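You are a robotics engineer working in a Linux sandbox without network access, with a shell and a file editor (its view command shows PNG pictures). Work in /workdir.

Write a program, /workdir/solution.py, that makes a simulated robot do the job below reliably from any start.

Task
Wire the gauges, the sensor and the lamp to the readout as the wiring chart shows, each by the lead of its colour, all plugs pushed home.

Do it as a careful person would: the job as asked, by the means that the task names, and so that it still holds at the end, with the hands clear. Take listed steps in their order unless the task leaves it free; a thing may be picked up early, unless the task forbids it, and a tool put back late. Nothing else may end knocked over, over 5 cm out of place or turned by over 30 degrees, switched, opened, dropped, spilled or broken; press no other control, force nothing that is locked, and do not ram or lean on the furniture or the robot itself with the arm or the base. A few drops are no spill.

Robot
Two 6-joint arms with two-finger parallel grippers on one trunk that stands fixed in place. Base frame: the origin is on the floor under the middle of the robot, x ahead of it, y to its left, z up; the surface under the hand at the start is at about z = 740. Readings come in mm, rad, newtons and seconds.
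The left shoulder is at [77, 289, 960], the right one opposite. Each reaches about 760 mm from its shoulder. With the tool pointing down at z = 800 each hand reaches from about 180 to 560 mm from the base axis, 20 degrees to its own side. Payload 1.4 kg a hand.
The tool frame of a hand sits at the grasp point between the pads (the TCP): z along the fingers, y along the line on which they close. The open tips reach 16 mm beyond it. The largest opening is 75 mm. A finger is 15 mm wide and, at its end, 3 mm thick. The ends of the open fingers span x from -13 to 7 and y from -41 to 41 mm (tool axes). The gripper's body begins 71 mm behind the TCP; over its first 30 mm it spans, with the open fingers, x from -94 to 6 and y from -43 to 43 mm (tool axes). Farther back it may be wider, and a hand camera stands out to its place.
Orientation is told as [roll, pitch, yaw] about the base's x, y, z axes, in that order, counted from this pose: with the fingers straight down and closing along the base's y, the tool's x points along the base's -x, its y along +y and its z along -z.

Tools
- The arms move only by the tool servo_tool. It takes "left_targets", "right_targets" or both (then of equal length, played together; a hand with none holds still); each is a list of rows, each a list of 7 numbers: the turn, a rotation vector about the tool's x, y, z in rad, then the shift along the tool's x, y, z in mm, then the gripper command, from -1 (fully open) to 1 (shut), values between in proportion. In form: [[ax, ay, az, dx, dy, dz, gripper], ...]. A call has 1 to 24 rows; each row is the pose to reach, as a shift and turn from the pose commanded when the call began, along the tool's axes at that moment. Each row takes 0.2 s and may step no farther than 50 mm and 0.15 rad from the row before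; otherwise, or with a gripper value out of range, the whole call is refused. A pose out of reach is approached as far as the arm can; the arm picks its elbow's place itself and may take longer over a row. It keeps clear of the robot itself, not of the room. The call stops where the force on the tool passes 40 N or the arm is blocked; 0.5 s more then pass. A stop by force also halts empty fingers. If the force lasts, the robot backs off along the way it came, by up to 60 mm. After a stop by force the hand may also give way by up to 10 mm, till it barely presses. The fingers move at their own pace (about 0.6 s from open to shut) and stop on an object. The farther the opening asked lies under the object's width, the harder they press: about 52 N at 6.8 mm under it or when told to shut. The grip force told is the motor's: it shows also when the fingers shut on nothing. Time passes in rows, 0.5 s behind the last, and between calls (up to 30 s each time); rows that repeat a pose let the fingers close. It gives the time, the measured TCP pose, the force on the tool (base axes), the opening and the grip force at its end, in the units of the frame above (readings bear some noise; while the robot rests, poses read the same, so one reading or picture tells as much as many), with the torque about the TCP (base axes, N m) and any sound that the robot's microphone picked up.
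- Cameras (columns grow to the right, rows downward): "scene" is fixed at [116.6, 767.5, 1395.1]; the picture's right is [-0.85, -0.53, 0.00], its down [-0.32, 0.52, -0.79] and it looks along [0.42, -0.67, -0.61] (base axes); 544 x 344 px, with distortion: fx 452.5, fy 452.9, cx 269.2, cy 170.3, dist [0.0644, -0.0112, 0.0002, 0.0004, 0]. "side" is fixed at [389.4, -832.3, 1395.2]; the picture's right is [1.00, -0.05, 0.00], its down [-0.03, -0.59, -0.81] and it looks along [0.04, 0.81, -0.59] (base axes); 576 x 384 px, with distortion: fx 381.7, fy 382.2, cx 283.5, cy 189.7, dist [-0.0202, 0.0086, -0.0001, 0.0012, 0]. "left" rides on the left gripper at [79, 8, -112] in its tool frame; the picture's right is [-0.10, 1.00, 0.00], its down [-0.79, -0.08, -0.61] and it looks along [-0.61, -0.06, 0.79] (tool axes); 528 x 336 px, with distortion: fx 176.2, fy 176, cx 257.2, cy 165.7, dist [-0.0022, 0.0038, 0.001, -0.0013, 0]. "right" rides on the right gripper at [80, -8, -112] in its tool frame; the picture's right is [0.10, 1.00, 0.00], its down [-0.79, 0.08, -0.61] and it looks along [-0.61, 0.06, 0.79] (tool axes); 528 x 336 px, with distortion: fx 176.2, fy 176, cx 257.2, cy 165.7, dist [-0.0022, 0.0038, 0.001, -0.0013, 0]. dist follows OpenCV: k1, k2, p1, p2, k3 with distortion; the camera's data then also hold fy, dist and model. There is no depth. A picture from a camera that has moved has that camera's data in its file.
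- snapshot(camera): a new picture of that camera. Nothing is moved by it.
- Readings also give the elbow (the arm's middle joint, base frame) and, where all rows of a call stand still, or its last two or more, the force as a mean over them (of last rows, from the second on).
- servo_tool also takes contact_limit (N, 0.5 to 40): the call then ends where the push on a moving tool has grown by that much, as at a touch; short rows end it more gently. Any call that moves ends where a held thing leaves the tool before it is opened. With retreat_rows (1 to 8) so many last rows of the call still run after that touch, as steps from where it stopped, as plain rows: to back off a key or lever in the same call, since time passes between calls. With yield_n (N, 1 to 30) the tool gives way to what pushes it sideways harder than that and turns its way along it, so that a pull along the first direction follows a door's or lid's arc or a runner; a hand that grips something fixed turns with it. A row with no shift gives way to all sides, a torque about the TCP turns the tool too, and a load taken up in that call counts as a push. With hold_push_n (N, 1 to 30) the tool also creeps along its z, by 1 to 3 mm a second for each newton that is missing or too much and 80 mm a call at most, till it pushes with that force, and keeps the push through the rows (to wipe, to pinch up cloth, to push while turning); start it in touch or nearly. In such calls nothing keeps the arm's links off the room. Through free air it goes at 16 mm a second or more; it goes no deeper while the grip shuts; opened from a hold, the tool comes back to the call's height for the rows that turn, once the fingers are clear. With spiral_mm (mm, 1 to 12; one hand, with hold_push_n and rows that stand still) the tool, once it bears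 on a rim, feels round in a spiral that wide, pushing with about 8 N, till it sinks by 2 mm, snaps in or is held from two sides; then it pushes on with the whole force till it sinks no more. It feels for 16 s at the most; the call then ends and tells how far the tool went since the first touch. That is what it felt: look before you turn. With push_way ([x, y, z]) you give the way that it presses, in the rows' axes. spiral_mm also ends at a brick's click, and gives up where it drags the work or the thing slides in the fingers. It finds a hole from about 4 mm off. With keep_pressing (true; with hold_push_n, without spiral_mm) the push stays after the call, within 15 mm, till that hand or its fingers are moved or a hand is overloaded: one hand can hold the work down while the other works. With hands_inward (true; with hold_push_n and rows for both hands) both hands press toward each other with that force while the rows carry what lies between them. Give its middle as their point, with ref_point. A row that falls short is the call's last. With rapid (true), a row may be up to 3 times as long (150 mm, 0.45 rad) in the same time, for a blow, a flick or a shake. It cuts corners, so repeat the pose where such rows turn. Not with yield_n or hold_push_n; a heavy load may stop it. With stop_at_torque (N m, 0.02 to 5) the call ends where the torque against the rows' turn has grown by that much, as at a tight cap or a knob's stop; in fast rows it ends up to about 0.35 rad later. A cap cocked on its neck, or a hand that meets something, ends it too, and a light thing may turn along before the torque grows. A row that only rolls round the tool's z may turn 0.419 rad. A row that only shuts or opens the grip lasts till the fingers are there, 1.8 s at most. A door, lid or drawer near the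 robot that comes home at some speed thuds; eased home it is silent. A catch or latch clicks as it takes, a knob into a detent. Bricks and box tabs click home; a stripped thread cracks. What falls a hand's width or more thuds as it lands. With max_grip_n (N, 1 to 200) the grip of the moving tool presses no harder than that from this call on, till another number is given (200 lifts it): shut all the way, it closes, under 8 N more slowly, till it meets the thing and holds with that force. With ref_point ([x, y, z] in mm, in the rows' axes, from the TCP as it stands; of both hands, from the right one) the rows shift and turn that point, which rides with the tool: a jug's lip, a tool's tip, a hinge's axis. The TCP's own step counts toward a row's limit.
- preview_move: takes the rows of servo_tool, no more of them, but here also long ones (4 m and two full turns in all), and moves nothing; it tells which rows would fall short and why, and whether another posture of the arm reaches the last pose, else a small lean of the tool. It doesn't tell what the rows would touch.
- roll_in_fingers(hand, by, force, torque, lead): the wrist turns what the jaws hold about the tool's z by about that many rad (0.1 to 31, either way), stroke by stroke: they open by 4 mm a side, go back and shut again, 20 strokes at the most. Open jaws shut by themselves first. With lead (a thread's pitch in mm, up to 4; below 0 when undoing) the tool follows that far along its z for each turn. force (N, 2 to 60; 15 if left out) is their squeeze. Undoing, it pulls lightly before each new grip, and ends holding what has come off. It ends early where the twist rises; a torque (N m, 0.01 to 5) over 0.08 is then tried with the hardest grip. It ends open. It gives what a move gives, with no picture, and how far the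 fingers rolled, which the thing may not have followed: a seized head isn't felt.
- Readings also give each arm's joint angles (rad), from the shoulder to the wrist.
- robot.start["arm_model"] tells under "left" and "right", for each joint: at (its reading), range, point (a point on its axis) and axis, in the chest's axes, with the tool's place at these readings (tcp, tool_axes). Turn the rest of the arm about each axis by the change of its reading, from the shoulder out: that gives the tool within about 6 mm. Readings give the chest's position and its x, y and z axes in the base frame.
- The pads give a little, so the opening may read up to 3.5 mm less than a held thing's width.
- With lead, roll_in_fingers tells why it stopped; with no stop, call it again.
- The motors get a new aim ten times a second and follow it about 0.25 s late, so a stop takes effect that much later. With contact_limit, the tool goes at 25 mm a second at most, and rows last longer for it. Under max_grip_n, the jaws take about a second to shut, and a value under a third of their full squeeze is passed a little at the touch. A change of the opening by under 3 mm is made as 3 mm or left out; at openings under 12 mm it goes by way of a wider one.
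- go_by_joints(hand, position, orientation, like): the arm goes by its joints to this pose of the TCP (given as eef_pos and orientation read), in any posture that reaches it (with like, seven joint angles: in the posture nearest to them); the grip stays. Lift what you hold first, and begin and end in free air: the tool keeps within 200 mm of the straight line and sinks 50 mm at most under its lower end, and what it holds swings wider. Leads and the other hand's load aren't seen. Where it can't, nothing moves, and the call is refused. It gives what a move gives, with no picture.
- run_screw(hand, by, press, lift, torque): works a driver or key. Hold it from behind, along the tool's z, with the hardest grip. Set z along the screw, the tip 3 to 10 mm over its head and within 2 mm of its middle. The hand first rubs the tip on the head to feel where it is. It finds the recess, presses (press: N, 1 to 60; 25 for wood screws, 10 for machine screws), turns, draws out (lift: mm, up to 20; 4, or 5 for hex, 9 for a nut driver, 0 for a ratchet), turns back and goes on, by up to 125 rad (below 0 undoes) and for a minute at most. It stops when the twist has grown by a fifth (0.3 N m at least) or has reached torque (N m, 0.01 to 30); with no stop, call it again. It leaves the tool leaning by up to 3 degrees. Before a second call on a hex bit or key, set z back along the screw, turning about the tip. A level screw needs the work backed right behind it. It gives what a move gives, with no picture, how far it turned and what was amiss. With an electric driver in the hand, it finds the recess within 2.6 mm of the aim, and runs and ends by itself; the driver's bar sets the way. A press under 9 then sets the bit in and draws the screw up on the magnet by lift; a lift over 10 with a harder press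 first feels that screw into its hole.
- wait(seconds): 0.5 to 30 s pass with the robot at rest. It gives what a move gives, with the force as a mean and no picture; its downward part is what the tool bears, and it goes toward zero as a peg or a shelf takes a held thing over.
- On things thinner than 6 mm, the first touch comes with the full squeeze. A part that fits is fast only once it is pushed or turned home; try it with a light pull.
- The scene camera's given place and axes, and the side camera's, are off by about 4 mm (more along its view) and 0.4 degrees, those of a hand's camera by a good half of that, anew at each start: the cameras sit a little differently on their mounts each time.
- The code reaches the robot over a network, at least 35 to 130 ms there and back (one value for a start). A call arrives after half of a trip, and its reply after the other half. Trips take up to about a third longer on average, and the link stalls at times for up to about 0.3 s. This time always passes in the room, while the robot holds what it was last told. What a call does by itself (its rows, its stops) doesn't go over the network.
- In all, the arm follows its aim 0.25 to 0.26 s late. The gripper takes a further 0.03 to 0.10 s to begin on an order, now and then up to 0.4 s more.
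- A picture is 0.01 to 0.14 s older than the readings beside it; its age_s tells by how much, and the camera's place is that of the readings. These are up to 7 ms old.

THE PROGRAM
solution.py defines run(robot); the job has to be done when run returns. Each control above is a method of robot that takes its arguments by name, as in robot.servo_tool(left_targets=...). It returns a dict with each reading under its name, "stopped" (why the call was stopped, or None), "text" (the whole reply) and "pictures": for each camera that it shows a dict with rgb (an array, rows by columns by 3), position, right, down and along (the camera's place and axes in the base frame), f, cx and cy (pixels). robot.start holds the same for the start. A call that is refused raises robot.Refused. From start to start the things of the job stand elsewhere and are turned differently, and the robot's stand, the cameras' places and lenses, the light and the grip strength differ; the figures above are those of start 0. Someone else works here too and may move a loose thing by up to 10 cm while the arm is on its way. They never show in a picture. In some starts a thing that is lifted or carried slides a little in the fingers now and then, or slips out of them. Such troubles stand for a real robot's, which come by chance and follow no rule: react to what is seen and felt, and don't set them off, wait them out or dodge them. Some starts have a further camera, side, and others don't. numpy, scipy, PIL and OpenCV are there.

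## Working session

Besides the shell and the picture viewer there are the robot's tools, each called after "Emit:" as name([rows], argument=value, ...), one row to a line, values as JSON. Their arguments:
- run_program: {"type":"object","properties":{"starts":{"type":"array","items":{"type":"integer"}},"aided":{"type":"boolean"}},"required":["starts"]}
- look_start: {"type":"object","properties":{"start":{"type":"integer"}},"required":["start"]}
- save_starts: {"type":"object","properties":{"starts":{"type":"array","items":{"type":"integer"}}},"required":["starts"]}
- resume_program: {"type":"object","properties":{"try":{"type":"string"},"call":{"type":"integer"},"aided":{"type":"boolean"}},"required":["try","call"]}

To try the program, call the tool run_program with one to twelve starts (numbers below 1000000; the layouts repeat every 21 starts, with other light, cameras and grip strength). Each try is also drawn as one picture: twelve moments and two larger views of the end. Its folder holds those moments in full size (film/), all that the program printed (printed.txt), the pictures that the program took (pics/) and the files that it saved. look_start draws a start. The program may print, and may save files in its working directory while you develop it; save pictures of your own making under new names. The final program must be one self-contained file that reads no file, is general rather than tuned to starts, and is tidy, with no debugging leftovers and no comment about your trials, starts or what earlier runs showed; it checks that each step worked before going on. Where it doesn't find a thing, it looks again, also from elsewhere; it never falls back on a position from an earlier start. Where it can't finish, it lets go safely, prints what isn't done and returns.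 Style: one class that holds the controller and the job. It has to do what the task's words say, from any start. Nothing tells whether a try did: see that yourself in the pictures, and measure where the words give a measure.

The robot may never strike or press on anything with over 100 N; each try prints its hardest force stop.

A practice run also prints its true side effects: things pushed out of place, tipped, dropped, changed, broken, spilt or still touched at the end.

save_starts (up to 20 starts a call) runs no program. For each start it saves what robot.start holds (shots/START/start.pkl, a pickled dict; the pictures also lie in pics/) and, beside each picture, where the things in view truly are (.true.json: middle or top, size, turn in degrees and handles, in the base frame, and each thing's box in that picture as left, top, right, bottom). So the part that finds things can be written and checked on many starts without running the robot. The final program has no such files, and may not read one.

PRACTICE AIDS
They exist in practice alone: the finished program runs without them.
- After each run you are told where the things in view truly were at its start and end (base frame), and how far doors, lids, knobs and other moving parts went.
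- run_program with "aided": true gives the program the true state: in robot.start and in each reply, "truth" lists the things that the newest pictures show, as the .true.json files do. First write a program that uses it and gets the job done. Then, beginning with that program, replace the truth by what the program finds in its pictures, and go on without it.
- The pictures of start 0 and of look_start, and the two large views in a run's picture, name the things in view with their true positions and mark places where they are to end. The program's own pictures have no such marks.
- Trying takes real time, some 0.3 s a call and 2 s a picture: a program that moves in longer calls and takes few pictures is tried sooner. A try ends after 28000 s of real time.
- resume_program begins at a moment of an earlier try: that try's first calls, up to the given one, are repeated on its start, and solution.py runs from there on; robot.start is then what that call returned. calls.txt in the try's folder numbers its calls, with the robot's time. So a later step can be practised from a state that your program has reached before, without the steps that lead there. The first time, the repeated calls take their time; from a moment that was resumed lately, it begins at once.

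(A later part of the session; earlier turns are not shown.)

```bash
cd /workdir; ls; wc -l src/*.py; cat build.sh; cat harness.py
```

```text
Cs.pkl
O.pkl
__pycache__
ba.py
build.sh
cam.py
dev.py
fitrig.py
handfit.py
harness.py
kin.py
lg.py
lg.sh
lg2.py
maps.py
pics
replay.py
rig.pkl
runs
sheet.py
shots
show.py
solution.py
src
src_025
start0
t1.py
t10.py
t11.py
t12.py
t13.py
t14.py
t15.py
t16.py
t17.py
t18.py
t19.py
t2.py
t20.py
t21.py
t22.py
t23.py
t24.py
t3.py
t30.py
t31.py
t32.py
t33.py
t34.py
t35.py
t36.py
t37.py
t4.py
t5.py
t6.py
t7.out
t7.py
t8.py
t9.py
util.py
v
wiring.py
  333 src/00_head.py
  276 src/10_vision.py
  248 src/20_plugs.py
  639 src/30_job.py
 1496 total
#!/bin/sh
cd /workdir; cat src/*.py > wiring.py
"""Development wrapper: logs, overlays, states for resuming."""
import re, pickle, os, glob, numpy as np, cv2, time
import wiring
from wiring import *
import builtins
LOG=[None]
def print(*a):
    if LOG[0] is None: builtins.print(*a)
    else: builtins.print(*a,file=LOG[0],flush=True)
wiring.print=print
np.set_printoptions(precision=2,suppress=True,linewidth=220)
def overlay(view,k=2,extra=(),edges=True):
    im=cv2.resize((255*(view.rgb/255)**.75).astype(np.uint8),None,fx=k,fy=k,interpolation=cv2.INTER_CUBIC)
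    def dots(P,c):
        for u in (view.project(P)+.5)*k-.5:
            if np.isfinite(u).all() and abs(u).max()<5000: cv2.circle(im,tuple(int(round(x*16)) for x in u),12,c,-1,cv2.LINE_AA,4)
    if edges:
        P=bench_edges(view)[0]
        if len(P): dots(P,(255,0,255))
        dots(np.array([p for p in SOCKETS.values() if (p-view.eye)@view.frame[:3,2]>20]).reshape(-1,3),(0,255,0))
    for plug in extra:
        dots(carry(plug,box_outline(np.zeros(3),PLUG_HALF,PLUG_ROUNDING,carry(inverse(plug),view.eye),3)[0]),(0,255,255)); dots(carry(plug,[(0,0,z) for z in (18,22,26,30)]),(255,255,0))
    return im
class Spy:
    def __init__(s,robot,job): s._r=robot; s._j=job; s.start=robot.start; s.Refused=robot.Refused; s.n=0; s.truth=None
    def __getattr__(s,name):
        f=getattr(s._r,name)
        def call(**kw):
            r=f(**kw); s.n+=1; s.truth=r.get('truth')
            m=re.search(r'heard[^\n]*',r['text'])
            if m: print('   SOUND',s.n,m[0][:70])
            if r.get('stopped'): print('   STOP',s.n,r['stopped'])
            elif 'out of reach' in r['text']: print('   REACH',s.n)
            return r
        return call
class Dev(Wiring):
    def __init__(s,robot,state=None):
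        spy=Spy(robot,s); s.k=0; LOG[0]=open('log.txt','w')
        if state:
            s.__dict__.update(pickle.load(open(glob.glob(f'/workdir/runs/{state[0]}*/state_{state[1]}.pkl')[0],'rb'))); s.robot=spy; spy.n=s.calls
        else: super().__init__(spy); pickle.dump(robot.start,open('start.pkl','wb'))
    def mark(s,name):
        s.calls=s.robot.n; print('MARK',name,'call',s.calls,'t',s.reading['t'])
        d={k:v for k,v in s.__dict__.items() if k not in('robot','last','raw')}; d['reading']={k:v for k,v in s.reading.items() if k!='pictures'}
        pickle.dump(d,open(f'state_{name}.pkl','wb'))
    def place(s,hand,picture):
        s.raw=picture; return super().place(hand,picture)
    def note(s,hand,view,backing,corr):
        s.k+=1; s.last=view
        print(f'  look {s.k} {hand} call {s.robot.n} backing',round(backing),'corr',corr[:3],np.degrees(corr[3:]),s.versus(hand))
        v=replace(view,rgb=view.rgb.astype(np.uint8),blocked=view.blocked.astype(np.uint8))
        pickle.dump(dict(view=v,raw=s.raw,reading={k:x for k,x in s.reading.items() if k!='pictures'},hand=hand,tool=s.where(hand),read=s.read(hand),held=s.held[hand],truth=s.truth(),colour=getattr(s,'colour',None),mount=s.mounting[hand],width=s.width(hand),seated=dict(s.seated)),open(f'look_{s.k:03d}.pkl','wb'))
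    def truth(s):
        if not s.robot.truth: return []
        O=pickle.load(open('/workdir/O.pkl','rb'))[int(os.getcwd().split('start')[-1].split('_')[0])%21]
        return [(t['name'],np.array(t['centre'])-(*O[:2],740),t['yaw'],t['tilt']) for t in s.robot.truth if t['name'].endswith('plug')]
    def versus(s,hand):
        T=s.truth()
        if not T or s.held[hand] is None: return ''
        P=s.where(hand)@s.held[hand]; t=min(T,key=lambda t:np.linalg.norm(t[1]-P[:3,3]))
        mid=(PIN_LENGTH[t[0].split()[0]]-12)/2
        return 'true-est %s tilt %d est %.0f'%((carry(inverse(P),t[1])-(0,0,mid)).round(1),t[3],np.degrees(np.arccos(abs(P[2,2]))))
    def note_press(s,hand,socket,force):
        T=[t for t in s.truth() if t[0].startswith(s.colour)]; tr=''
        if T:
            t=min(T,key=lambda t:np.linalg.norm(t[1]-socket[:3,3])); tr='true %s %d'%((carry(inverse(socket),t[1])+(0,0,16+PIN_LENGTH[s.colour]-(PIN_LENGTH[s.colour]-12)/2)).round(),t[3])
        if abs(force)>4: print('  press',force,s.pin_place(hand,socket).round(1),'F',(s.reading[hand+'_ft_force']@socket[:3,:3]).round(),'snap' in s.reading['text'],tr)
    def note_plug(s,tag,plug,share):
        if not tag.startswith('held'): print('  ',tag,plug[:3,3],'heading %.1f pitch %.1f roll %.1f share %.2f'%(heading_of(plug),np.degrees(np.arcsin(plug[2,2])),np.degrees(np.arcsin(plug[2,1])),share))
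        else: print('  ',tag,plug[:3,3],'alpha %.1f'%pin_angle(plug),np.degrees(plug[1,[0,2]]),'share %.2f'%share)
    def show(s,hand,tag='',goal=None):
        r=s.reading; T=s.where(hand); d=difference(s.read(hand),s.aim[hand]) if goal is None else difference(T,goal)
        print(tag,'t',r['t'],'p',T[:3,3],'d',d[:3],np.degrees(d[3:]),'F',r[hand+'_ft_force'],'w',r[hand+'_gripper_width'],r[hand+'_grip_force'])
def getlook(run,k):
    d=pickle.load(open(glob.glob(f'/workdir/runs/{run}*/look_{k:03d}.pkl')[0],'rb')); v=d['view']; d['view']=replace(v,rgb=v.rgb.astype(np.float32),blocked=v.blocked.astype(np.float32))
    for c in hand_hulls(d['width']): d['view'].cover(carry(d['tool'],c))
    return d
```

```bash
cd /workdir; cat src/00*.py; cat src/10*.py
```

```text
"""Wire the gauges, the sensor and the lamp to the readout.

All planning is done in the bench frame: its origin is on the table under the middle of the
readout, x points at the instruments and z up.  Lengths are in mm, poses are 4 x 4 matrices.
A plug's frame sits in the middle of its body, with z along the pin and y across the fingers.
"""
from dataclasses import dataclass, replace
from itertools import islice, product

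import cv2
import numpy as np
from scipy.spatial.transform import Rotation

HANDS = ("left", "right")
SIDE = {"left": 1, "right": -1}
JOINTS = [0, 1, 3, 4, 5, 6]                     # the readings carry one dummy joint
STIFFNESS = np.array([330e3, 400e3, 300e3, 16e3, 15e3, 15e3])      # N mm / rad
TABLE_HEIGHT = 740.0
FULL_OPENING = 75.0

# Housings as x0, x1, y0, y1, height.
HOUSINGS = {
    "readout": (-52, 52, -110, 110, 41),
    "height gauge": (165, 275, 155, 255, 64),
    "micrometer": (165, 255, 15, 125, 64),
    "ring gauge": (165, 255, -95, -15, 64),
    "sensor": (165, 235, -180, -120, 64),
    "lamp": (165, 235, -265, -205, 64),
}
HOUSING_ROUNDING = 3.0
DISPLAY = (-42, -14, -22, 98)
# What stands on the housings, and the room that the chart takes.
FITTINGS = ((205, 268, 175, 235, 200), (205, 245, -15, 118, 112), (200, 252, -82, -28, 86),
            (202, 226, -176, -124, 110), (190, 236, -258, -212, 184))
CHART_ROOM = (310, 600, -215, 345, 330)
TABLE = (-105, 595, -600, 600)
SHELF = (-200, 162, -440, 440, 800, 875)        # the robot's own, in the base frame

DEVICE_SOCKETS = {name: (165, (box[2] + box[3]) / 2, 34)
                  for name, box in HOUSINGS.items() if name != "readout"}
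READOUT_SOCKETS = {name: (30, y, 41)
                   for name, y in zip(("1", "2", "3", "TRIG", "OUT"), (80, 40, 0, -40, -80))}
SOCKETS = {**DEVICE_SOCKETS, **READOUT_SOCKETS}
WIDE_SOCKETS = ("sensor", "lamp", "TRIG", "OUT")

# The wiring chart, from the middle of the bench outward so that no lead has to pass under another.
WIRING = (("red", "micrometer", "3"), ("blue", "ring gauge", "1"), ("yellow", "height gauge", "2"),
          ("black", "sensor", "TRIG"), ("orange", "lamp", "OUT"))

HUES = {"red": 2, "orange": 24.5, "yellow": 48, "blue": 221, "green": 135}
PIN_LENGTH = {"yellow": 14, "red": 14, "blue": 14, "black": 10, "orange": 10}
PLUG_HALF = np.array([8.0, 8.0, 16.0])
PLUG_ROUNDING = 3.0
PLUG_WIDTHS = (12.5, 21)                        # between the fingers, flat or on edge
SLEEVE_RADIUS = 5.0
FINGERTIPS = np.array([(5.5, 0, 16), (-6, 0, 16)])      # the corners of the fingers' ends
GRIP_POINT = np.array([-3.0, 0.0, 9.0])         # the middle of the pads' hold on a plug
LEAD_RADIUS = 2.5
HOVER = 65
PIVOT = np.array([-5.0, 0.0, 2.5])              # about which a plug turns in a light grip
LIGHT_GRIP = 3
DEVICE_ANGLE, READOUT_ANGLE = -50, 30           # the pin's angles in the fingers for plugging in
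BESIDE = (0, 9)
LANE = 70                                       # plugs are carried this side of the instruments
OUTSIDE = 360                                   # and this far out past the ends of their row
LEAD_SPAN = 280
ATTEMPTS = 10
FACE_DEPTH = 2                                  # how deep a pin seems to be that bears on a housing
SEARCH = ((0, 0), (3, 0), (-3, 0), (1.5, 2.6), (-1.5, -2.6), (-1.5, 2.6), (1.5, -2.6), (6, 0), (-6, 0),
          (4.5, 2.6), (-4.5, -2.6), (-4.5, 2.6), (4.5, -2.6), (0, 5.2), (0, -5.2))
GRASP_OPENING = 30
RELEASE_OPENING = 26
# Ways to take a lying plug, as the tool's tilt and its turn from the pin's heading.
FROM_BEHIND = [(tilt, 0) for tilt in (40, 35, 25, 15, 5)]
FROM_AHEAD = [(tilt, 180) for tilt in (15, 30, 0, 40, -15)]
CABLE_WAYS = [(tilt, yaw) for yaw in (0, 180, 25, -25, 155, -155, 50, -50, 130, -130)
              for tilt in (20, 45)]
# Where the left hand looks over the table from: x, y, z, heading, tilt.
VIEWPOINTS = ((70, 300, 150, -10, 0), (200, 370, 150, -10, 10), (-30, 250, 150, -40, -15),
              (60, 120, 200, -20, 10), (130, 430, 150, 30, 0), (260, 380, 170, -30, 35))
MAP_STEP = 2.5
MAP_SHAPE = (481, 281)
# Stretches of an open finger's outline as its camera sees it.
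FINGER_EDGES = np.array([[(-21.2, 37.5, -3.7), (-7.5, 37.5, 12.9)],
                         [(-5, 37.5, 15.3), (3, 37.5, 16)], [(5, 41.2, 14), (5, 44.9, -6)]])


class Trouble(Exception):
    """A step did not work out; the job may try it again."""


# ---------------------------------------------------------------- geometry

def pose(rotation=np.eye(3), position=(0, 0, 0)):
    result = np.eye(4)
    result[:3, :3], result[:3, 3] = rotation, position
    return result


def shift(x, y=None, z=None):
    return pose(position=x if y is None else (x, y, z))


def turn(vector):
    return pose(cv2.Rodrigues(np.asarray(vector, float))[0])


def screw(twist):
    """The pose for a shift (mm) and a rotation vector (rad), given as six numbers."""
    return shift(twist[:3]) @ turn(twist[3:])


def twist_of(frame):
    return np.r_[frame[:3, 3], cv2.Rodrigues(frame[:3, :3])[0].ravel()]


def inverse(frame):
    return pose(frame[:3, :3].T, -frame[:3, :3].T @ frame[:3, 3])


def carry(frame, points):
    return np.asarray(points, float) @ frame[:3, :3].T + frame[:3, 3]


def unit(vectors):
    return vectors / (np.linalg.norm(vectors, axis=-1, keepdims=True) + 1e-12)


def nearest_rotation(matrix):
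    u, _, vt = np.linalg.svd(np.asarray(matrix, float))
    return u @ vt


def tool_pose(position, heading=0.0, tilt=0.0):
    """Fingers down, then leaning forward by tilt, the whole turned to heading (degrees)."""
    return (shift(position) @ turn([0, 0, np.radians(heading)])
            @ turn([0, np.radians(180 - tilt), 0]))


def lying_plug(x, y, heading):
    return tool_pose((x, y, PLUG_HALF[0]), heading, 90)


def heading_of(frame):
    return np.degrees(np.arctan2(-frame[0, 1], frame[1, 1]))


def unrolled(plug):
    """The plug turned about its pin till its sides are upright."""
    return tool_pose(plug[:3, 3], bearing(plug[:2, 2]), np.degrees(np.arccos(-plug[2, 2])))


def bearing(way):
    return np.degrees(np.arctan2(way[1], way[0]))


def wrap(degrees):
    return (degrees + 180) % 360 - 180


def sizes(millimetres, degrees):
    """Six numbers to scale a twist by, from one or three lengths and one or three angles."""
    return np.r_[np.ones(3) * millimetres, np.radians(np.ones(3) * degrees)]


def nudge(frame, twist):
    """The frame shifted, and turned about its own origin, in the outer axes."""
    return pose(turn(twist[3:])[:3, :3] @ frame[:3, :3], frame[:3, 3] + twist[:3])


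def difference(frame, other):
    """The nudge that takes `other` to `frame`."""
    return np.r_[frame[:3, 3] - other[:3, 3], twist_of(frame @ inverse(other))[3:]]


def between(start, end, millimetres, radians):
    """Poses on the straight way to `end`, no farther apart than this."""
    way = difference(end, start)
    count = int(max(np.linalg.norm(way[:3]) / millimetres, np.linalg.norm(way[3:]) / radians)) + 1
    return [nudge(start, way * k / count) for k in range(1, count + 1)]


def pin_angle(held):
    """How far (degrees) a held plug's pin is turned from the fingers toward the camera."""
    return np.degrees(np.arctan2(held[0, 2], held[2, 2]))


def pin_tip(colour):
    return shift(0, 0, PLUG_HALF[2] + PIN_LENGTH[colour])


def bend_of(plug, others):
    """How far to a plug's left these other parts of its lead lie, in sum."""
    return sum(carry(inverse(plug), other[:3, 3])[1] for other in others)


def squared(held):
    """A plug's pose in the tool frame once the fingers have centred and aligned it."""
    return shift(held[0, 3], 0, held[2, 3]) @ turn([0, np.radians(pin_angle(held)), 0])


def box_limits(boxes, floor=0):
    """Lower and upper corners of boxes that stand on the table, or at this height."""
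    boxes = np.array(list(boxes), float)
    return np.c_[boxes[:, [0, 2]], np.full(len(boxes), floor)], boxes[:, [1, 3, 4]]


def box_distance(points, low, high):
    """From each point to the nearest box; below zero inside one."""
    gap = np.maximum(low - points[..., None, :], points[..., None, :] - high)
    return (np.linalg.norm(np.maximum(gap, 0), axis=-1) + np.minimum(gap.max(-1), 0)).min(-1)


def hidden(points, eye, low, high):
    """Which points lie behind or inside one of the boxes, seen from the eye."""
    way = (eye - points)[..., None, :] + 1e-9
    a, b = (low - points[..., None, :]) / way, (high - points[..., None, :]) / way
    enter, leave = np.minimum(a, b).max(-1), np.maximum(a, b).min(-1)
    return ((leave > np.maximum(enter, 0)) & (enter < 1)).any(-1)


def box_outline(centre, half, rounding, eye, spacing):
    """Points and directions on the edges that the eye sees of a rounded box.

    The third result tells which of them are on its silhouette.
    """
    points, ways, outer = [], [], []
    for axis in range(3):
        a, b = (axis + 1) % 3, (axis + 2) % 3
        reach = half[axis] - rounding - 0.5
        steps = np.linspace(-reach, reach, max(3, int(2 * reach / spacing)))
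        for sign_a, sign_b in ((1, 1), (1, -1), (-1, 1), (-1, -1)):
            out = np.zeros(3)
            out[a], out[b] = sign_a, sign_b
            core = centre + out * (half - rounding)
            facing = (eye - core) * out
            seen = int(facing[a] > rounding) + int(facing[b] > rounding)
            if not seen:
                continue
            way = np.eye(3)[axis]
            normal = unit(out if seen == 2 else np.cross(way, eye - core))
            normal = normal * np.sign(normal @ out)
            points += [core + rounding * normal + s * way for s in steps]
            ways += [way] * len(steps)
            outer += [seen == 1] * len(steps)
    return np.array(points), np.array(ways), np.array(outer)


def hand_spheres(opening):
    """Spheres (x, y, z, radius) that wrap the gripper and its camera, in the tool frame."""
    gap = opening / 2
    finger = [(2, 1.5, 13, 3.5), (-4, 1.5, 13, 3.5), (1, 3, 2, 6), (-12, 3, 1, 6), (-3, 6, -16, 10),
              (-23, 5, -16, 9), (-8, 10, -42, 15), (-42, 9, -38, 13), (-66, 8, -50, 10),
              (-87, 6, -58, 8)]
    fingers = [(x, side * (gap + y), z, r) for x, y, z, r in finger for side in (1, -1)]
    body = [(x, y, -76, 16) for x in (-10, -44, -78) for y in (-30, 0, 30)]
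    body += [(-44, 0, z, 33) for z in (-105, -140, -175)]
    camera = [(x, 0, -120, 8) for x in (5, 25, 45, 62)] + [(86, 0, -120, 21)]
    return np.array(fingers + body + camera, float)


def hand_hulls(opening):
    """The corners of the two fingers and of their rail, in the tool frame."""
    finger = np.array([(7, 0, 16), (7, 4, 16), (-7, 0, 16), (-7, 4, 16), (6, 0, -62), (6, 28, -55),
                       (6, 28, -86), (-90, 0, -58), (-90, 22, -58)]) + (0, opening / 2, 0)
    return finger, finger * (1, -1, 1), np.array(list(product((6, -90), (46, -46), (-57, -100))))


@dataclass
class Chain:
    """An arm's joints, as axes in space at the angles `rest`."""

    rest: np.ndarray
    limits: np.ndarray
    points: np.ndarray
    axes: np.ndarray
    tool: np.ndarray

    @classmethod
    def of(cls, model, chest):
        rest, limits, points, axes = (np.array(model[key], float)[JOINTS]
                                      for key in ("at", "range", "point", "axis"))
        tool = pose(nearest_rotation(np.transpose(model["tool_axes"])), model["tcp"])
        return cls(rest, limits, carry(chest, points), unit(axes) @ chest[:3, :3].T, chest @ tool)

    def links(self, angles):
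        """The tool's pose, and each joint's point and axis."""
        frame, points, axes = np.eye(4), [], []
        for point, axis, angle in zip(self.points, self.axes, angles - self.rest):
            points.append(frame[:3, :3] @ point + frame[:3, 3])
            axes.append(frame[:3, :3] @ axis)
            rotation = cv2.Rodrigues(axis * angle)[0]
            frame = frame @ pose(rotation, point - rotation @ point)
        return frame @ self.tool, np.array(points), np.array(axes)

    def jacobian(self, angles):
        tool, points, axes = self.links(angles)
        return tool, np.vstack([np.cross(axes, tool[:3, 3] - points).T, axes.T])

    def solve(self, goal, seed=None):
        """Joint angles for a tool pose, or None if the arm cannot take it."""
        if seed is None:
            offset = goal[:3, 3] - self.points[0]
            azimuth = np.arctan2(offset[1], offset[0])
            roll = (np.radians(heading_of(goal)) - azimuth + np.pi) % (2 * np.pi) - np.pi
            seed = np.array([azimuth * self.axes[0, 2], 0.7, 1.5, 0.5, np.pi / 2,
                             -np.clip(roll, -1.6, 1.6) * self.axes[0, 2]])
        weights = np.array([1, 1, 1, 200, 200, 200.0])
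        angles = seed
        for _ in range(25):
            tool, jacobian = self.jacobian(angles)
            error = weights * difference(goal, tool)
            if np.abs(error).max() < 0.05:
                return angles
            jacobian = jacobian * weights[:, None]
            step = np.linalg.solve(jacobian.T @ jacobian + 25 * np.eye(6), jacobian.T @ error)
            angles = np.clip(angles + step * min(1, 0.5 / np.abs(step).max()), *self.limits.T)
        return None

    def slack(self, angles):
        """How far (degrees) the nearest joint is from its stop."""
        return np.degrees(np.minimum(angles - self.limits[:, 0], self.limits[:, 1] - angles).min())

    def spheres(self, angles, opening):
        """Spheres round the hand, then the wrist and the forearm."""
        tool, points, axes = self.links(angles)
        hand = hand_spheres(opening)
        hand[:, :3] = carry(tool, hand[:, :3])
        arm = [(*(points[4] + 25 * axes[4]), 38), (*(points[3] + points[4]) / 2, 38)]
        arm += [(*(points[3] + s * (points[2] - points[3])), 42) for s in np.linspace(0, 1, 6)]
        return np.vstack([hand, arm])


# ---------------------------------------------------------------- vision

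@dataclass
class View:
    """A picture with its camera; `blocked` marks where the robot hides the scene."""

    rgb: np.ndarray
    frame: np.ndarray
    focal: np.ndarray
    centre: np.ndarray
    lens: np.ndarray
    blocked: np.ndarray

    @classmethod
    def of(cls, picture):
        rotation = nearest_rotation(np.array([picture[k] for k in ("right", "down", "along")]).T)
        return cls(picture["rgb"].astype(np.float32), pose(rotation, picture["position"]),
                   np.array([picture["f"], picture.get("fy", picture["f"])]),
                   np.array([picture["cx"], picture["cy"]]),
                   np.array(picture.get("dist", np.zeros(5)), float),
                   np.zeros(picture["rgb"].shape[:2], np.float32))

    @property
    def eye(self):
        return self.frame[:3, 3]

    def moved(self, correction):
        return replace(self, frame=correction @ self.frame)

    def project(self, points):
        local = (np.asarray(points, float) - self.eye) @ self.frame[:3, :3]
        depth = np.maximum(local[..., 2], 1.0)
        x, y = local[..., 0] / depth, local[..., 1] / depth
        k1, k2, p1, p2, k3 = self.lens
        r = np.minimum(x * x + y * y, 3.5)
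        gain = 1 + r * (k1 + r * (k2 + r * k3))
        return self.centre + self.focal * np.stack(
            [x * gain + 2 * p1 * x * y + p2 * (r + 2 * x * x),
             y * gain + 2 * p2 * x * y + p1 * (r + 2 * y * y)], -1)

    def rays(self, pixels):
        normal = (np.asarray(pixels, float).reshape(-1, 1, 2) - self.centre) / self.focal
        normal = cv2.undistortPoints(normal, np.eye(3), self.lens).reshape(-1, 2)
        return unit(np.c_[normal, np.ones(len(normal))] @ self.frame[:3, :3].T)

    def sees(self, pixels):
        return sample(self.blocked, pixels, outside=1.0) < 0.01

    def cover(self, points):
        """Mark the picture where the hull of these points is."""
        pixels = np.clip(self.project(points), -9999, 9999).round().astype(np.int32)
        cv2.fillConvexPoly(self.blocked, cv2.convexHull(pixels), 1)

    def block(self, spheres):
        """Mark the picture where these spheres are."""
        around = np.linspace(0, 2 * np.pi, 12, endpoint=False)[:, None]
        for *middle, radius in spheres:
            way = middle - self.eye
            distance = np.linalg.norm(way)
            if way @ self.frame[:3, 2] >= 1.2 * radius:
                a = unit(np.cross(way, self.frame[:3, 1]))
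                rim = np.cos(around) * a + np.sin(around) * np.cross(way / distance, a)
                self.cover(middle + rim * radius / np.sqrt(1 - (radius / distance) ** 2))


def sample(image, pixels, outside=None, method=cv2.INTER_LINEAR):
    """The image's values at pixels of any shape; beyond its border `outside`, or the border's."""
    shape = pixels.shape[:-1]
    flat = np.clip(pixels, -9999, 9999).reshape(-1, 2).astype(np.float32)
    count = len(flat)
    flat = np.vstack([flat, np.zeros((1024 - count % 1024, 2), np.float32)]).reshape(-1, 1024, 2)
    border = cv2.BORDER_REPLICATE if outside is None else cv2.BORDER_CONSTANT
    values = cv2.remap(image, flat, None, method, borderMode=border, borderValue=outside or 0)
    return values.reshape((-1,) + image.shape[2:])[:count].reshape(shape + image.shape[2:])


def ramp(values, low, high):
    return np.clip((values - low) / (high - low), 0, 1)


def likeness(rgb, colour):
    """For each pixel, from 0 to 1, how much it has this colour."""
    hue, saturation, value = np.moveaxis(cv2.cvtColor(rgb / 255, cv2.COLOR_RGB2HSV), -1, 0)
    if colour == "black":
        around = cv2.morphologyEx(cv2.blur(value, (3, 3)), cv2.MORPH_CLOSE, np.ones((41, 41)))
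        value = value / (around + 0.02)
        return ramp(value, 0.7, 0.3) * ramp(saturation * value, 0.2, 0.1)
    off = np.abs((hue - HUES[colour] + 180) % 360 - 180)
    width = 25 if colour in ("blue", "green") else 12
    return ramp(off, width + 2, width - 4) * ramp(saturation, 0.22, 0.52) * ramp(value, 0.08, 0.16)


def image_normals(view, points, ways):
    pixels = view.project(points)
    along = unit(view.project(points + 0.5 * ways) - pixels)
    return pixels, along, np.stack([-along[..., 1], along[..., 0]], -1)


def find_edges(view, points, ways, reach):
    """Search across each projected edge for the picture's; gives pixels, normals, strength."""
    pixels, along, normal = image_normals(view, points, ways)
    steps = np.arange(-reach - 1, reach + 1.01, 0.25)
    grid = (pixels[:, None, None] + normal[:, None, None] * steps[:, None, None]
            + along[:, None, None] * np.array([-1.0, 0, 1])[:, None])
    profile = sample(view.rgb, grid, method=cv2.INTER_CUBIC).mean(2)
    change = np.linalg.norm(profile[:, 6:] - profile[:, :-6], axis=2)
    peak = change.argmax(1)
    inner = np.clip(peak, 1, change.shape[1] - 2)
    a, b, c = (change[np.arange(len(peak)), inner + k] for k in (-1, 0, 1))
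    offset = steps[inner + 3] + 0.125 * (a - c) / np.minimum(a - 2 * b + c, -1e-6)
    found = pixels + normal * offset[:, None]
    clear = view.sees(found + 2 * normal) & view.sees(found - 2 * normal)
    return found, normal, np.where((peak == inner) & clear, b, 0)


def edge_evidence(view, points, ways, weights, frames, blur):
    """For each of the frames, how well the picture's edges back the edges carried by it."""
    image = cv2.GaussianBlur(view.rgb, (0, 0), blur)
    across = blur * image_normals(view, points, ways)[2]
    pixels = view.project(points @ frames[:, :3, :3].swapaxes(1, 2) + frames[:, None, :3, 3])
    change = np.linalg.norm(sample(image, pixels + across) - sample(image, pixels - across), axis=2)
    return ((np.minimum(change, 35) - 12) * view.sees(pixels)) @ weights


def fit_step(view, frame, points, found, normals, weights, scale, prior):
    """One robust step that moves `frame` (in its own axes) so that its points meet the picture's.

    The prior is the frame that was expected and the inverse of its covariance.
    """
    pixels = view.project(carry(frame, points))
    error = ((found - pixels) * normals).sum(1)
    slope = np.stack([((view.project(carry(frame, points + step)) - pixels) * normals).sum(1) * 10
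                      for step in 0.1 * np.eye(3)], 1)
    jacobian = np.c_[slope, np.cross(points, slope)]
    weights = weights / (1 + (error / scale) ** 2) ** 2
    expected, information = prior
    total = jacobian.T @ (jacobian * weights[:, None]) + information
    pull = jacobian.T @ (weights * error) + information @ twist_of(inverse(frame) @ expected)
    return frame @ screw(np.linalg.solve(total, pull)), error, total


def spread(millimetres, degrees):
    """The covariance of a pose with these standard deviations."""
    return np.diag(sizes(millimetres, degrees) ** 2)


def bench_edges(view):
    """The edges of the housings and of the display that this view can see, and their weights.

    Edges that crowd together in the picture are easily mistaken and count for little.
    """
    low, high = box_limits(HOUSINGS.values())
    parts = [box_outline((a + b) / 2, (b - a) / 2, HOUSING_ROUNDING, view.eye, 4)
             for a, b in zip(low, high)]
    x0, x1, y0, y1 = DISPLAY
    top = HOUSINGS["readout"][4]
    long = [(x, y, top) for x in (x0, x1) for y in np.linspace(y0 + 3, y1 - 3, 28)]
    short = [(x, y, top) for y in (y0, y1) for x in np.linspace(x0 + 3, x1 - 3, 7)]
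    parts.append((np.array(long + short), np.repeat(np.eye(3)[[1, 0]], [56, 14], 0), np.ones(70)))
    points, ways, outer = (np.concatenate(part) for part in zip(*parts))
    keep = ~hidden(points, view.eye, low + 1.5, high - 1.5) & view.sees(view.project(points))
    keep &= ((points - view.eye) @ view.frame[:3, 2] > 25)
    keep &= ~hidden(points, view.eye, *box_limits(FITTINGS, HOUSINGS["lamp"][4]))
    points, ways, outer = points[keep], ways[keep], outer[keep]
    pixels, along, normal = image_normals(view, points, ways)
    apart = pixels - pixels[:, None]
    along, across = (np.abs(np.einsum("ijk,ik->ij", apart, way)) for way in (along, normal))
    in_line = ((along < 4) & (across < 0.7)).sum(1)
    beside = ((along < 4) & (across < 4)).sum(1) > in_line
    weights = np.where(outer, 1.0, 0.3) * np.where(points[:, 2] < 3, 0.7, 1)
    weights *= np.where(beside, 0.2, 1)
    keep = np.arange(len(points)) % np.maximum(in_line // 2, 1) == 0
    return points[keep], ways[keep], weights[keep]


def socket_frame(name):
    """At the socket's mouth, with z the way in."""
    return tool_pose(SOCKETS[name], 0, 90 if name in DEVICE_SOCKETS else 0)


def find_socket(view, name, reach=2.0):
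    """The pixel of a socket's dark hole in its light ring, or None."""
    frame = socket_frame(name)
    radius = 3.0 if name in WIDE_SOCKETS else 2.0
    around = np.linspace(0, 2 * np.pi, 12, endpoint=False)
    circle = np.c_[np.cos(around), np.sin(around), np.zeros(12)]
    hole, ring = (view.project(carry(frame, circle * r)) for r in (0.45 * radius, radius + 0.8))
    if (unit(frame[:3, 3] - view.eye) @ frame[:3, 2] < 0.3 or np.ptp(ring, axis=0).min() < 3.5
            or not view.sees(ring).all()):
        return None
    steps = np.arange(-reach, reach + 0.01, 0.1)
    moves = np.stack(np.meshgrid(steps, steps), -1).reshape(-1, 1, 2)
    grey = np.log(view.rgb.mean(2) + 10)
    inside, outside = (sample(grey, p + moves, method=cv2.INTER_CUBIC) for p in (hole, ring))
    score = outside.mean(1) - inside.mean(1)
    best = score.argmax()
    even = (outside[best] - inside[best].mean()).min() > 0.3 * score[best]
    if score[best] < 0.12 or not even or np.abs(moves[best]).max() > reach - 0.15:
        return None
    return view.project(frame[:3, 3]) + moves[best, 0]


def fit_bench(view, pivot, doubt, frame):
    """Fit the bench, first taken to have its pivot at `frame`, to the picture.

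    Gives that frame, its covariance and the weight of the edges that back it.
    """
    prior = (shift(pivot), np.linalg.inv(doubt))
    points, ways, weights = bench_edges(view.moved(shift(pivot) @ inverse(frame)))
    if len(points) < 10:
        return frame, doubt, 0
    holes = {}
    for reach in (4, 3, 2.5, 2, 1.5, 1.5, 1.5):
        now = view.moved(shift(pivot) @ inverse(frame))
        found, normals, strength = find_edges(now, points, ways, reach)
        if reach == 2:
            holes = {name: find_socket(now, name) for name in SOCKETS}
            holes = {name: pixel for name, pixel in holes.items() if pixel is not None}
        spots = np.reshape([SOCKETS[name] for name in holes], (-1, 3)).repeat(2, 0)
        pixels = np.reshape(list(holes.values()), (-1, 2)).repeat(2, 0)
        trust = np.r_[weights * ramp(strength, 8, 30), np.full(len(spots), 6.0)]
        frame, error, total = fit_step(
            view, frame, np.vstack([points, spots]) - pivot, np.vstack([found, pixels]),
            np.vstack([normals, np.tile(np.eye(2), (len(holes), 1))]), 2 * trust, reach / 2, prior)
    return frame, np.linalg.inv(total), trust @ np.exp(-(error / 0.7) ** 2)


def register(view, pivot, doubt):
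    """Correct a view's pose by the bench that it shows.

    The view may be off by a shift and a turn about the pivot, of the covariance `doubt`.
    Gives the correction, its covariance and the weight of the edges that back it.
    """
    points, ways, weights = bench_edges(view)
    if len(points) < 10:
        return np.eye(4), doubt, 0
    root, dice = np.linalg.cholesky(doubt), np.random.default_rng(0)
    guess, starts = np.zeros(6), [shift(pivot)]
    for width, blur in ((1.3, 3.0), (0.4, 2.0), (0.15, 1.2)):
        draws = guess + width * dice.standard_normal((600, 6))
        frames = np.array([shift(pivot) @ screw(root @ draw) @ shift(-pivot) for draw in draws])
        score = edge_evidence(view, points, ways, weights, frames, blur) - 4 * (draws ** 2).sum(1)
        guess = draws[score.argmax()]
    starts.append(shift(pivot) @ screw(root @ guess))
    fits = [fit_bench(view, pivot, doubt, start) for start in starts]
    strain = [np.sum(np.linalg.solve(root, twist_of(shift(-pivot) @ fit[0])) ** 2) for fit in fits]
    frame, covariance, backing = fits[np.argmax([fit[2] for fit in fits] - 0.5 * np.array(strain))]
    return shift(pivot) @ inverse(frame), covariance, backing


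def locate_bench(views):
    """The bench frame in the base frame, from views given in the base frame."""
    marks = {"blue": "micrometer", "green": "ring gauge", "yellow": "sensor"}
    grid = np.stack(np.meshgrid(np.arange(200, 520, 5.0), np.arange(-260, 260, 5.0),
                                [TABLE_HEIGHT], indexing="ij"), -1).reshape(-1, 3)
    score = np.zeros(len(grid))
    for view in views:
        for colour, name in marks.items():
            x0, x1, y0, y1, top = HOUSINGS[name]
            spots = [(x, y, z) for y in np.linspace(y0 + 6, y1 - 6, 4)
                     for x, z in ((x0, 8), (x0, 30), (x0 + 6, top), (x0 + 25, top), (x1 - 5, top))]
            image = cv2.GaussianBlur(likeness(view.rgb, colour), (0, 0), 1.5)
            score += sample(image, view.project(grid[:, None] + spots), outside=0.0).mean(1)
    rough = shift(grid[score.argmax()])
    steps = np.arange(-36, 37, 3.0)
    frames = np.array([shift(x, y, 0) @ turn([0, 0, np.radians(angle)])
                       for x in steps for y in steps for angle in range(-6, 7, 2)])
    score = np.zeros(len(frames))
    for view in views:
        view = view.moved(inverse(rough))
        points, ways, weights = bench_edges(view)
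        if len(points):
            score += edge_evidence(view, points[::2], ways[::2], weights[::2], frames, 1.5)
    return rough @ frames[score.argmax()]
```

```bash
cd /workdir; cat src/20*.py
```

```text
def on_table(points, margin):
    x0, x1, y0, y1 = TABLE
    x, y = points[..., 0], points[..., 1]
    return (x > x0 + margin) & (x < x1 - margin) & (y > y0 + margin) & (y < y1 - margin)


def on_plane(view, pixels, height):
    rays = view.rays(pixels)
    return view.eye + rays * (height - view.eye[2]) / np.minimum(rays[:, 2:], -1e-3)


def table_map(view, height, step, middle=None, size=None):
    """Points of a level plane over the table, their pixels, and which of them the view sees."""
    if middle is None:
        bounds = np.reshape(TABLE, (2, 2))
        middle, size = bounds.mean(1), np.ptp(bounds, axis=1) / 2
    xs, ys = (np.arange(-s, s + 0.01, step) + m for s, m in zip(size * np.ones(2), middle))
    grid = np.stack(np.meshgrid(xs, ys, [height]), -1)[:, :, 0]
    pixels = view.project(grid)
    seen = view.sees(pixels) & on_table(grid, 2) & ((grid - view.eye) @ view.frame[:3, 2] > 20)
    low, high = box_limits([*HOUSINGS.values(), *FITTINGS, CHART_ROOM])
    seen[seen] = ~hidden(grid[seen], view.eye, low - 1, high + 1)
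    return grid, pixels, seen


def at_places(chart, points):
    """The values of a map of the whole table at these points."""
    return sample(chart, (points[..., :2] - (TABLE[0], TABLE[2])) / MAP_STEP, outside=0.0)


def long_marks(marks, length):
    """Where the marks join up to at least this length, as a cable does and a plug's sleeve does not."""
    _, labels, boxes, _ = cv2.connectedComponentsWithStats(cv2.dilate(np.uint8(marks), np.ones((3, 3))))
    return (np.hypot(boxes[:, 2], boxes[:, 3]) > length)[labels] & (labels > 0)


def plug_outline(view, plug):
    """The silhouette of a plug's body: points and ways in its frame, pixels, outward normals."""
    points, ways, outer = box_outline(np.zeros(3), PLUG_HALF, PLUG_ROUNDING,
                                      carry(inverse(plug), view.eye), 3)
    points, ways = points[outer], ways[outer]
    pixels, _, normals = image_normals(view, carry(plug, points), ways @ plug[:3, :3].T)
    normals *= np.sign(((pixels - view.project(plug[:3, 3])) * normals).sum(1))[:, None]
    return points, ways, pixels, normals


def match_plug(view, tint, plugs, reach, step):
    """Which of these plug poses, shifted in the picture, fits best: score, pose and pixel."""
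    steps = np.arange(-reach, reach + 0.01, step)
    moves = np.stack(np.meshgrid(steps, steps), -1).reshape(-1, 1, 2)
    best = (-1, None, None)
    for plug in plugs:
        _, _, rim, normals = plug_outline(view, plug)
        middle = view.project(plug[:3, 3])
        inside, outside = (sample(tint, rim + k * normals + moves) for k in (-1.5, 1.5))
        shape = (np.clip(1.6 * (inside - outside), -0.5, 1) * view.sees(rim + moves)).mean(1)
        score = shape * sample(tint, (rim + middle) / 2 + moves).mean(1)
        if score.max() > best[0]:
            best = (score.max(), plug, middle + moves[score.argmax(), 0])
    return best


def tail_evidence(view, tint, dark, plug):
    """How plainly a dark sleeve and a cable leave the rear of this plug, from 0 to 1."""
    _, _, rim, normals = plug_outline(view, plug)
    hull = cv2.convexHull((rim + 1.5 * normals).astype(np.float32))

    def shown(image, points):
        pixels = view.project(carry(plug, points))
        free = view.sees(pixels) & [cv2.pointPolygonTest(hull, tuple(map(float, p)), False) < 0
                                    for p in pixels]
        return (sample(image, pixels) @ free + 0.3) / (free.sum() + 1)

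    sleeve = shown(dark, [(0, y, z) for y in (-2, 0, 2) for z in (-19, -21.5, -24)])
    steps = np.arange(3, 34, 3.0)
    cable = max(shown(tint, np.c_[droop * steps, (slant + bend * steps) * steps, -28 - steps])
                for droop, slant, bend in product((0, 0.15), np.linspace(-0.4, 0.4, 9), (-0.012, 0, 0.012)))
    return 0.4 * sleeve + 0.6 * cable


def find_plugs(view, colour, middle=None, size=None):
    """The plugs of a colour that lie on the table, as (score, pose), the surest first."""
    tint, dark = (likeness(view.rgb, c).astype(np.float32) for c in (colour, "black"))
    grid, pixels, seen = table_map(view, PLUG_HALF[0], 2.0, middle, size)
    bulk = cv2.blur(sample(tint, pixels) * seen, (7, 7))
    peaks = np.argwhere((bulk > 0.55) & (bulk == cv2.dilate(bulk, np.ones((9, 9)))))
    plugs, tried = [], []
    for row, column in sorted(peaks, key=lambda peak: -bulk[tuple(peak)]):
        place = grid[row, column]
        if len(tried) > 40 or any(np.linalg.norm(place - other) < 12 for other in tried):
            continue
        tried.append(place)
        scale = view.focal[0] / ((place - view.eye) @ view.frame[:3, 2])
        heading = 0
        for turns, reach, step in ((range(0, 180, 15), 14, 2), (range(-9, 10, 3), 3, 0.75)):
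            guesses = [lying_plug(*place[:2], heading + angle) for angle in turns]
            score, plug, pixel = match_plug(view, tint, guesses, reach * scale, step * scale)
            place, heading = on_plane(view, pixel, PLUG_HALF[0])[0], heading_of(plug)
            if score < 0.3:
                break
        if score > 0.4 and box_distance(place, *box_limits(HOUSINGS.values())) > 5 and on_table(place, 4):
            ends = [lying_plug(*place[:2], heading + angle) for angle in (0, 180)]
            tails = [tail_evidence(view, tint, dark, plug) for plug in ends]
            plugs.append((0.6 * score + 0.4 * max(tails), ends[np.argmax(tails)]))
    plugs.sort(key=lambda found: -found[0])
    return [(score, plug) for k, (score, plug) in enumerate(plugs) if score > 0.5
            and all(np.linalg.norm(plug[:2, 3] - other[:2, 3]) > 17 for _, other in plugs[:k])]


def fit_plug(view, colour, plug, doubt, reach=3):
    """Refine a plug's pose, of covariance `doubt`, on the edges of its body.

    Gives the pose, its covariance and the share of its outline that the picture backs.
    """
    prior = (plug, np.linalg.inv(doubt))
    tint = likeness(view.rgb, colour).astype(np.float32)
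    for reach in (reach, reach, 2, 2, 1.5, 1.5):
        points, ways, pixels, outward = plug_outline(view, plug)
        found, normals, strength = find_edges(view, carry(plug, points), ways @ plug[:3, :3].T,
                                              reach)
        drop = sample(tint, found - 2 * outward) - sample(tint, found + 2.5 * outward)
        weights = 3 * ramp(strength, 8, 30) * ramp(drop, 0.1, 0.5)
        plug, error, total = fit_step(view, plug, points, found + 0.2 * outward, normals,
                                      weights, reach / 2, prior)
    return plug, np.linalg.inv(total), np.mean((np.abs(error) < 0.7) & (weights > 0.5))


def plug_guesses(view, plug, unsure):
    """How a plug that was found on the table may lie, as (pose, covariance, score).

    It lies flat, or its stiff cable holds it up, rolled to any angle.  The table's height is
    known with the variance `unsure`.
    """
    guesses = [(plug, spread((np.sqrt(0.5 + unsure), 3, 3), (5, 2, 2)), 0.25)]
    for roll in (-22, 0, 22, 45):
        rolled = plug @ turn([0, 0, np.radians(roll)])
        sight = np.r_[unit(carry(inverse(rolled), view.eye)), 0, 0, 0]
        guesses.append((rolled @ shift(3 * sight[:3]),
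                        spread(2.5, (8, 8, 12)) + 36 * np.outer(sight, sight), 0))
    return guesses


def richness(rgb, colour):
    """How much of this colour each pixel holds; a white gloss does not change it."""
    if colour == "black":
        return -rgb.mean(2) / 2
    pure = cv2.cvtColor(np.float32([[[HUES[colour], 1, 1]]]), cv2.COLOR_HSV2RGB).ravel()
    return rgb @ unit(pure - pure.mean())


def held_edges(plug, across):
    """The edges of a held plug that run from finger to finger, as its camera sees them from behind.

    Gives points, with the ways in which the plug's colour ends there, for the front of the body,
    its rear beside the sleeve, and the sleeve's foot.
    """
    out = across * (np.sign(plug[:3, 2] @ across) or 1)
    steps = np.linspace(-1, 1, 21)
    square = np.array([(a, b, 1) for a in steps for b in steps if max(abs(a), abs(b)) == 1])
    core = square * (PLUG_HALF - PLUG_ROUNDING) @ plug[:3, :3].T
    edges = []
    for sign, columns in ((1, np.linspace(-6, 6, 9)), (-1, np.array([-6, -5.3, -4.6, 4.6, 5.3, 6]))):
        aside = columns[:, None] - core[:, 1]
        bulge = np.sqrt(np.maximum(PLUG_ROUNDING ** 2 - aside ** 2, 0))
        last = np.argmax(core @ out + np.where(bulge > 0, bulge, -99), 1)
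        points = core[last] + np.outer(bulge[np.arange(len(last)), last], out)
        points[:, 1] = columns
        edges.append((plug[:3, 3] + sign * points, sign * out))
    around = np.linspace(-1, 1, 7)[:, None]
    ring = np.cos(around) * unit(out - plug[:3, 2] * (plug[:3, 2] @ out)) + np.sin(around) * (0, 1, 0)
    return edges + [(carry(plug, (0, 0, -PLUG_HALF[2])) + SLEEVE_RADIUS * ring, -ring)]


def find_held(view, colour, held, width, stay):
    """A held plug's pose, from a view in the tool frame, and how clearly the plug shows.

    The view tells the plug's angle and its place across the line of sight; poses close to `held`
    are favoured by `stay`.  The opening of the fingers tells how far the plug is rolled about its
    pin, but not which way.
    """
    across = np.cross((0, 1, 0), unit((held[:3, 3] - view.eye) * (1, 0, 1)))
    image, steps = richness(view.rgb, colour), np.linspace(-2.5, 2.5, 61)
    moves = np.outer(2.5 * steps, across)[:, None]
    roll = np.radians(np.interp(width, (15.5, 16.5, 17.7, 18.6, 19), (0, 10, 20, 30, 45)))

    def contrast(points, ways):
        inside, outside = (sample(image, view.project(points + k * ways + moves),
                                  method=cv2.INTER_CUBIC) for k in (-0.9, 0.9))
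        return np.sqrt(np.maximum(inside - outside, 0)).mean(1)

    best = (-np.inf, held, 0)
    for step, roll in product(steps, {roll, -roll}):
        plug = held @ turn([0, np.radians(8 * step), 0])
        edges = held_edges(plug @ turn([0, 0, roll]), across)[:2 if colour == "black" else 3]
        clear = [contrast(*edge) for edge in edges]
        front, out = edges[0]
        cable = contrast(front[[2, 6]] + [(0, -8, 0), (0, 8, 0)], out)      # runs on to the sides
        apart = steps ** 2 + step ** 2
        scores = np.sum(clear, 0) - 0.7 * cable - 0.15 * apart + stay * np.exp(-apart / 0.4)
        k = scores.argmax()
        if scores[k] > best[0]:
            best = (scores[k], shift(moves[k, 0]) @ plug, np.min(clear, 0)[k])
    return best[1:]


def find_cable(marks_at, spot, reach):
    """The stretch of cable nearest to a spot, and how well it shows; both given like lying plugs."""
    line = np.array([(PLUG_HALF[0] - LEAD_RADIUS, 0, z) for z in range(-10, 11, 2)])
    moves = [(y, angle) for y in np.arange(-reach, reach + 0.1) for angle in range(-30, 31, 10)]
    spots = [lying_plug(*carry(spot, (0, y, 0))[:2], heading_of(spot) + angle) for y, angle in moves]
    scores = marks_at(np.array([carry(other, line) for other in spots])).mean(1)
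    best = np.argmax(scores - 0.1 * np.square(np.divide(moves, (reach, 30))).sum(1))
    return scores[best], spots[best]


def trace_cable(marks, plug):
    """Spots on the cable that leaves a lying plug, from a map of its colour."""
    spots, spot = [], plug @ shift(0, 0, -30)
    for _ in range(12):
        score, spot = find_cable(lambda points: at_places(marks, points), spot @ shift(0, 0, -18), 8)
        if score > 0.3:
            spots.append(spot)
    return spots


def find_mounting(views):
    """How far a hand's camera sits from where it is said to, from views in the tool frame.

    The open fingers are matched as dark wedges before a lighter ground.
    """
    edges = np.vstack([FINGER_EDGES, FINGER_EDGES * (1, -1, 1)])
    points = np.linspace(edges[:, 0], edges[:, 1], 9, axis=1)
    _, _, outward = image_normals(views[0], points, unit(edges[:, 1:] - edges[:, :1]))
    middles = views[0].project(np.repeat([(-2, 39, 5), (-2, -39, 5)], 3, 0))[:, None]
    outward *= np.sign(((views[0].project(points) - middles) * outward).sum(-1, keepdims=True))
    greys = [np.log(view.rgb.mean(2) + 10) for view in views]
    best = np.zeros(3)
    for reach, step in ((11, 1), (1.5, 0.2)):
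        steps = np.arange(-reach, reach + 0.01, step)
        moves = best + np.stack(np.meshgrid(steps, steps, steps), -1).reshape(-1, 3)
        pixels = views[0].project(points.reshape(-1, 3) - moves[:, None])
        across = 0.8 * outward.reshape(-1, 2)
        rise = np.array([sample(grey, pixels + across) - sample(grey, pixels - across)
                         for grey in greys])
        best = moves[np.minimum(rise, 0.4 + 0.3 * rise).mean((0, 2)).argmax()]
    return best
```

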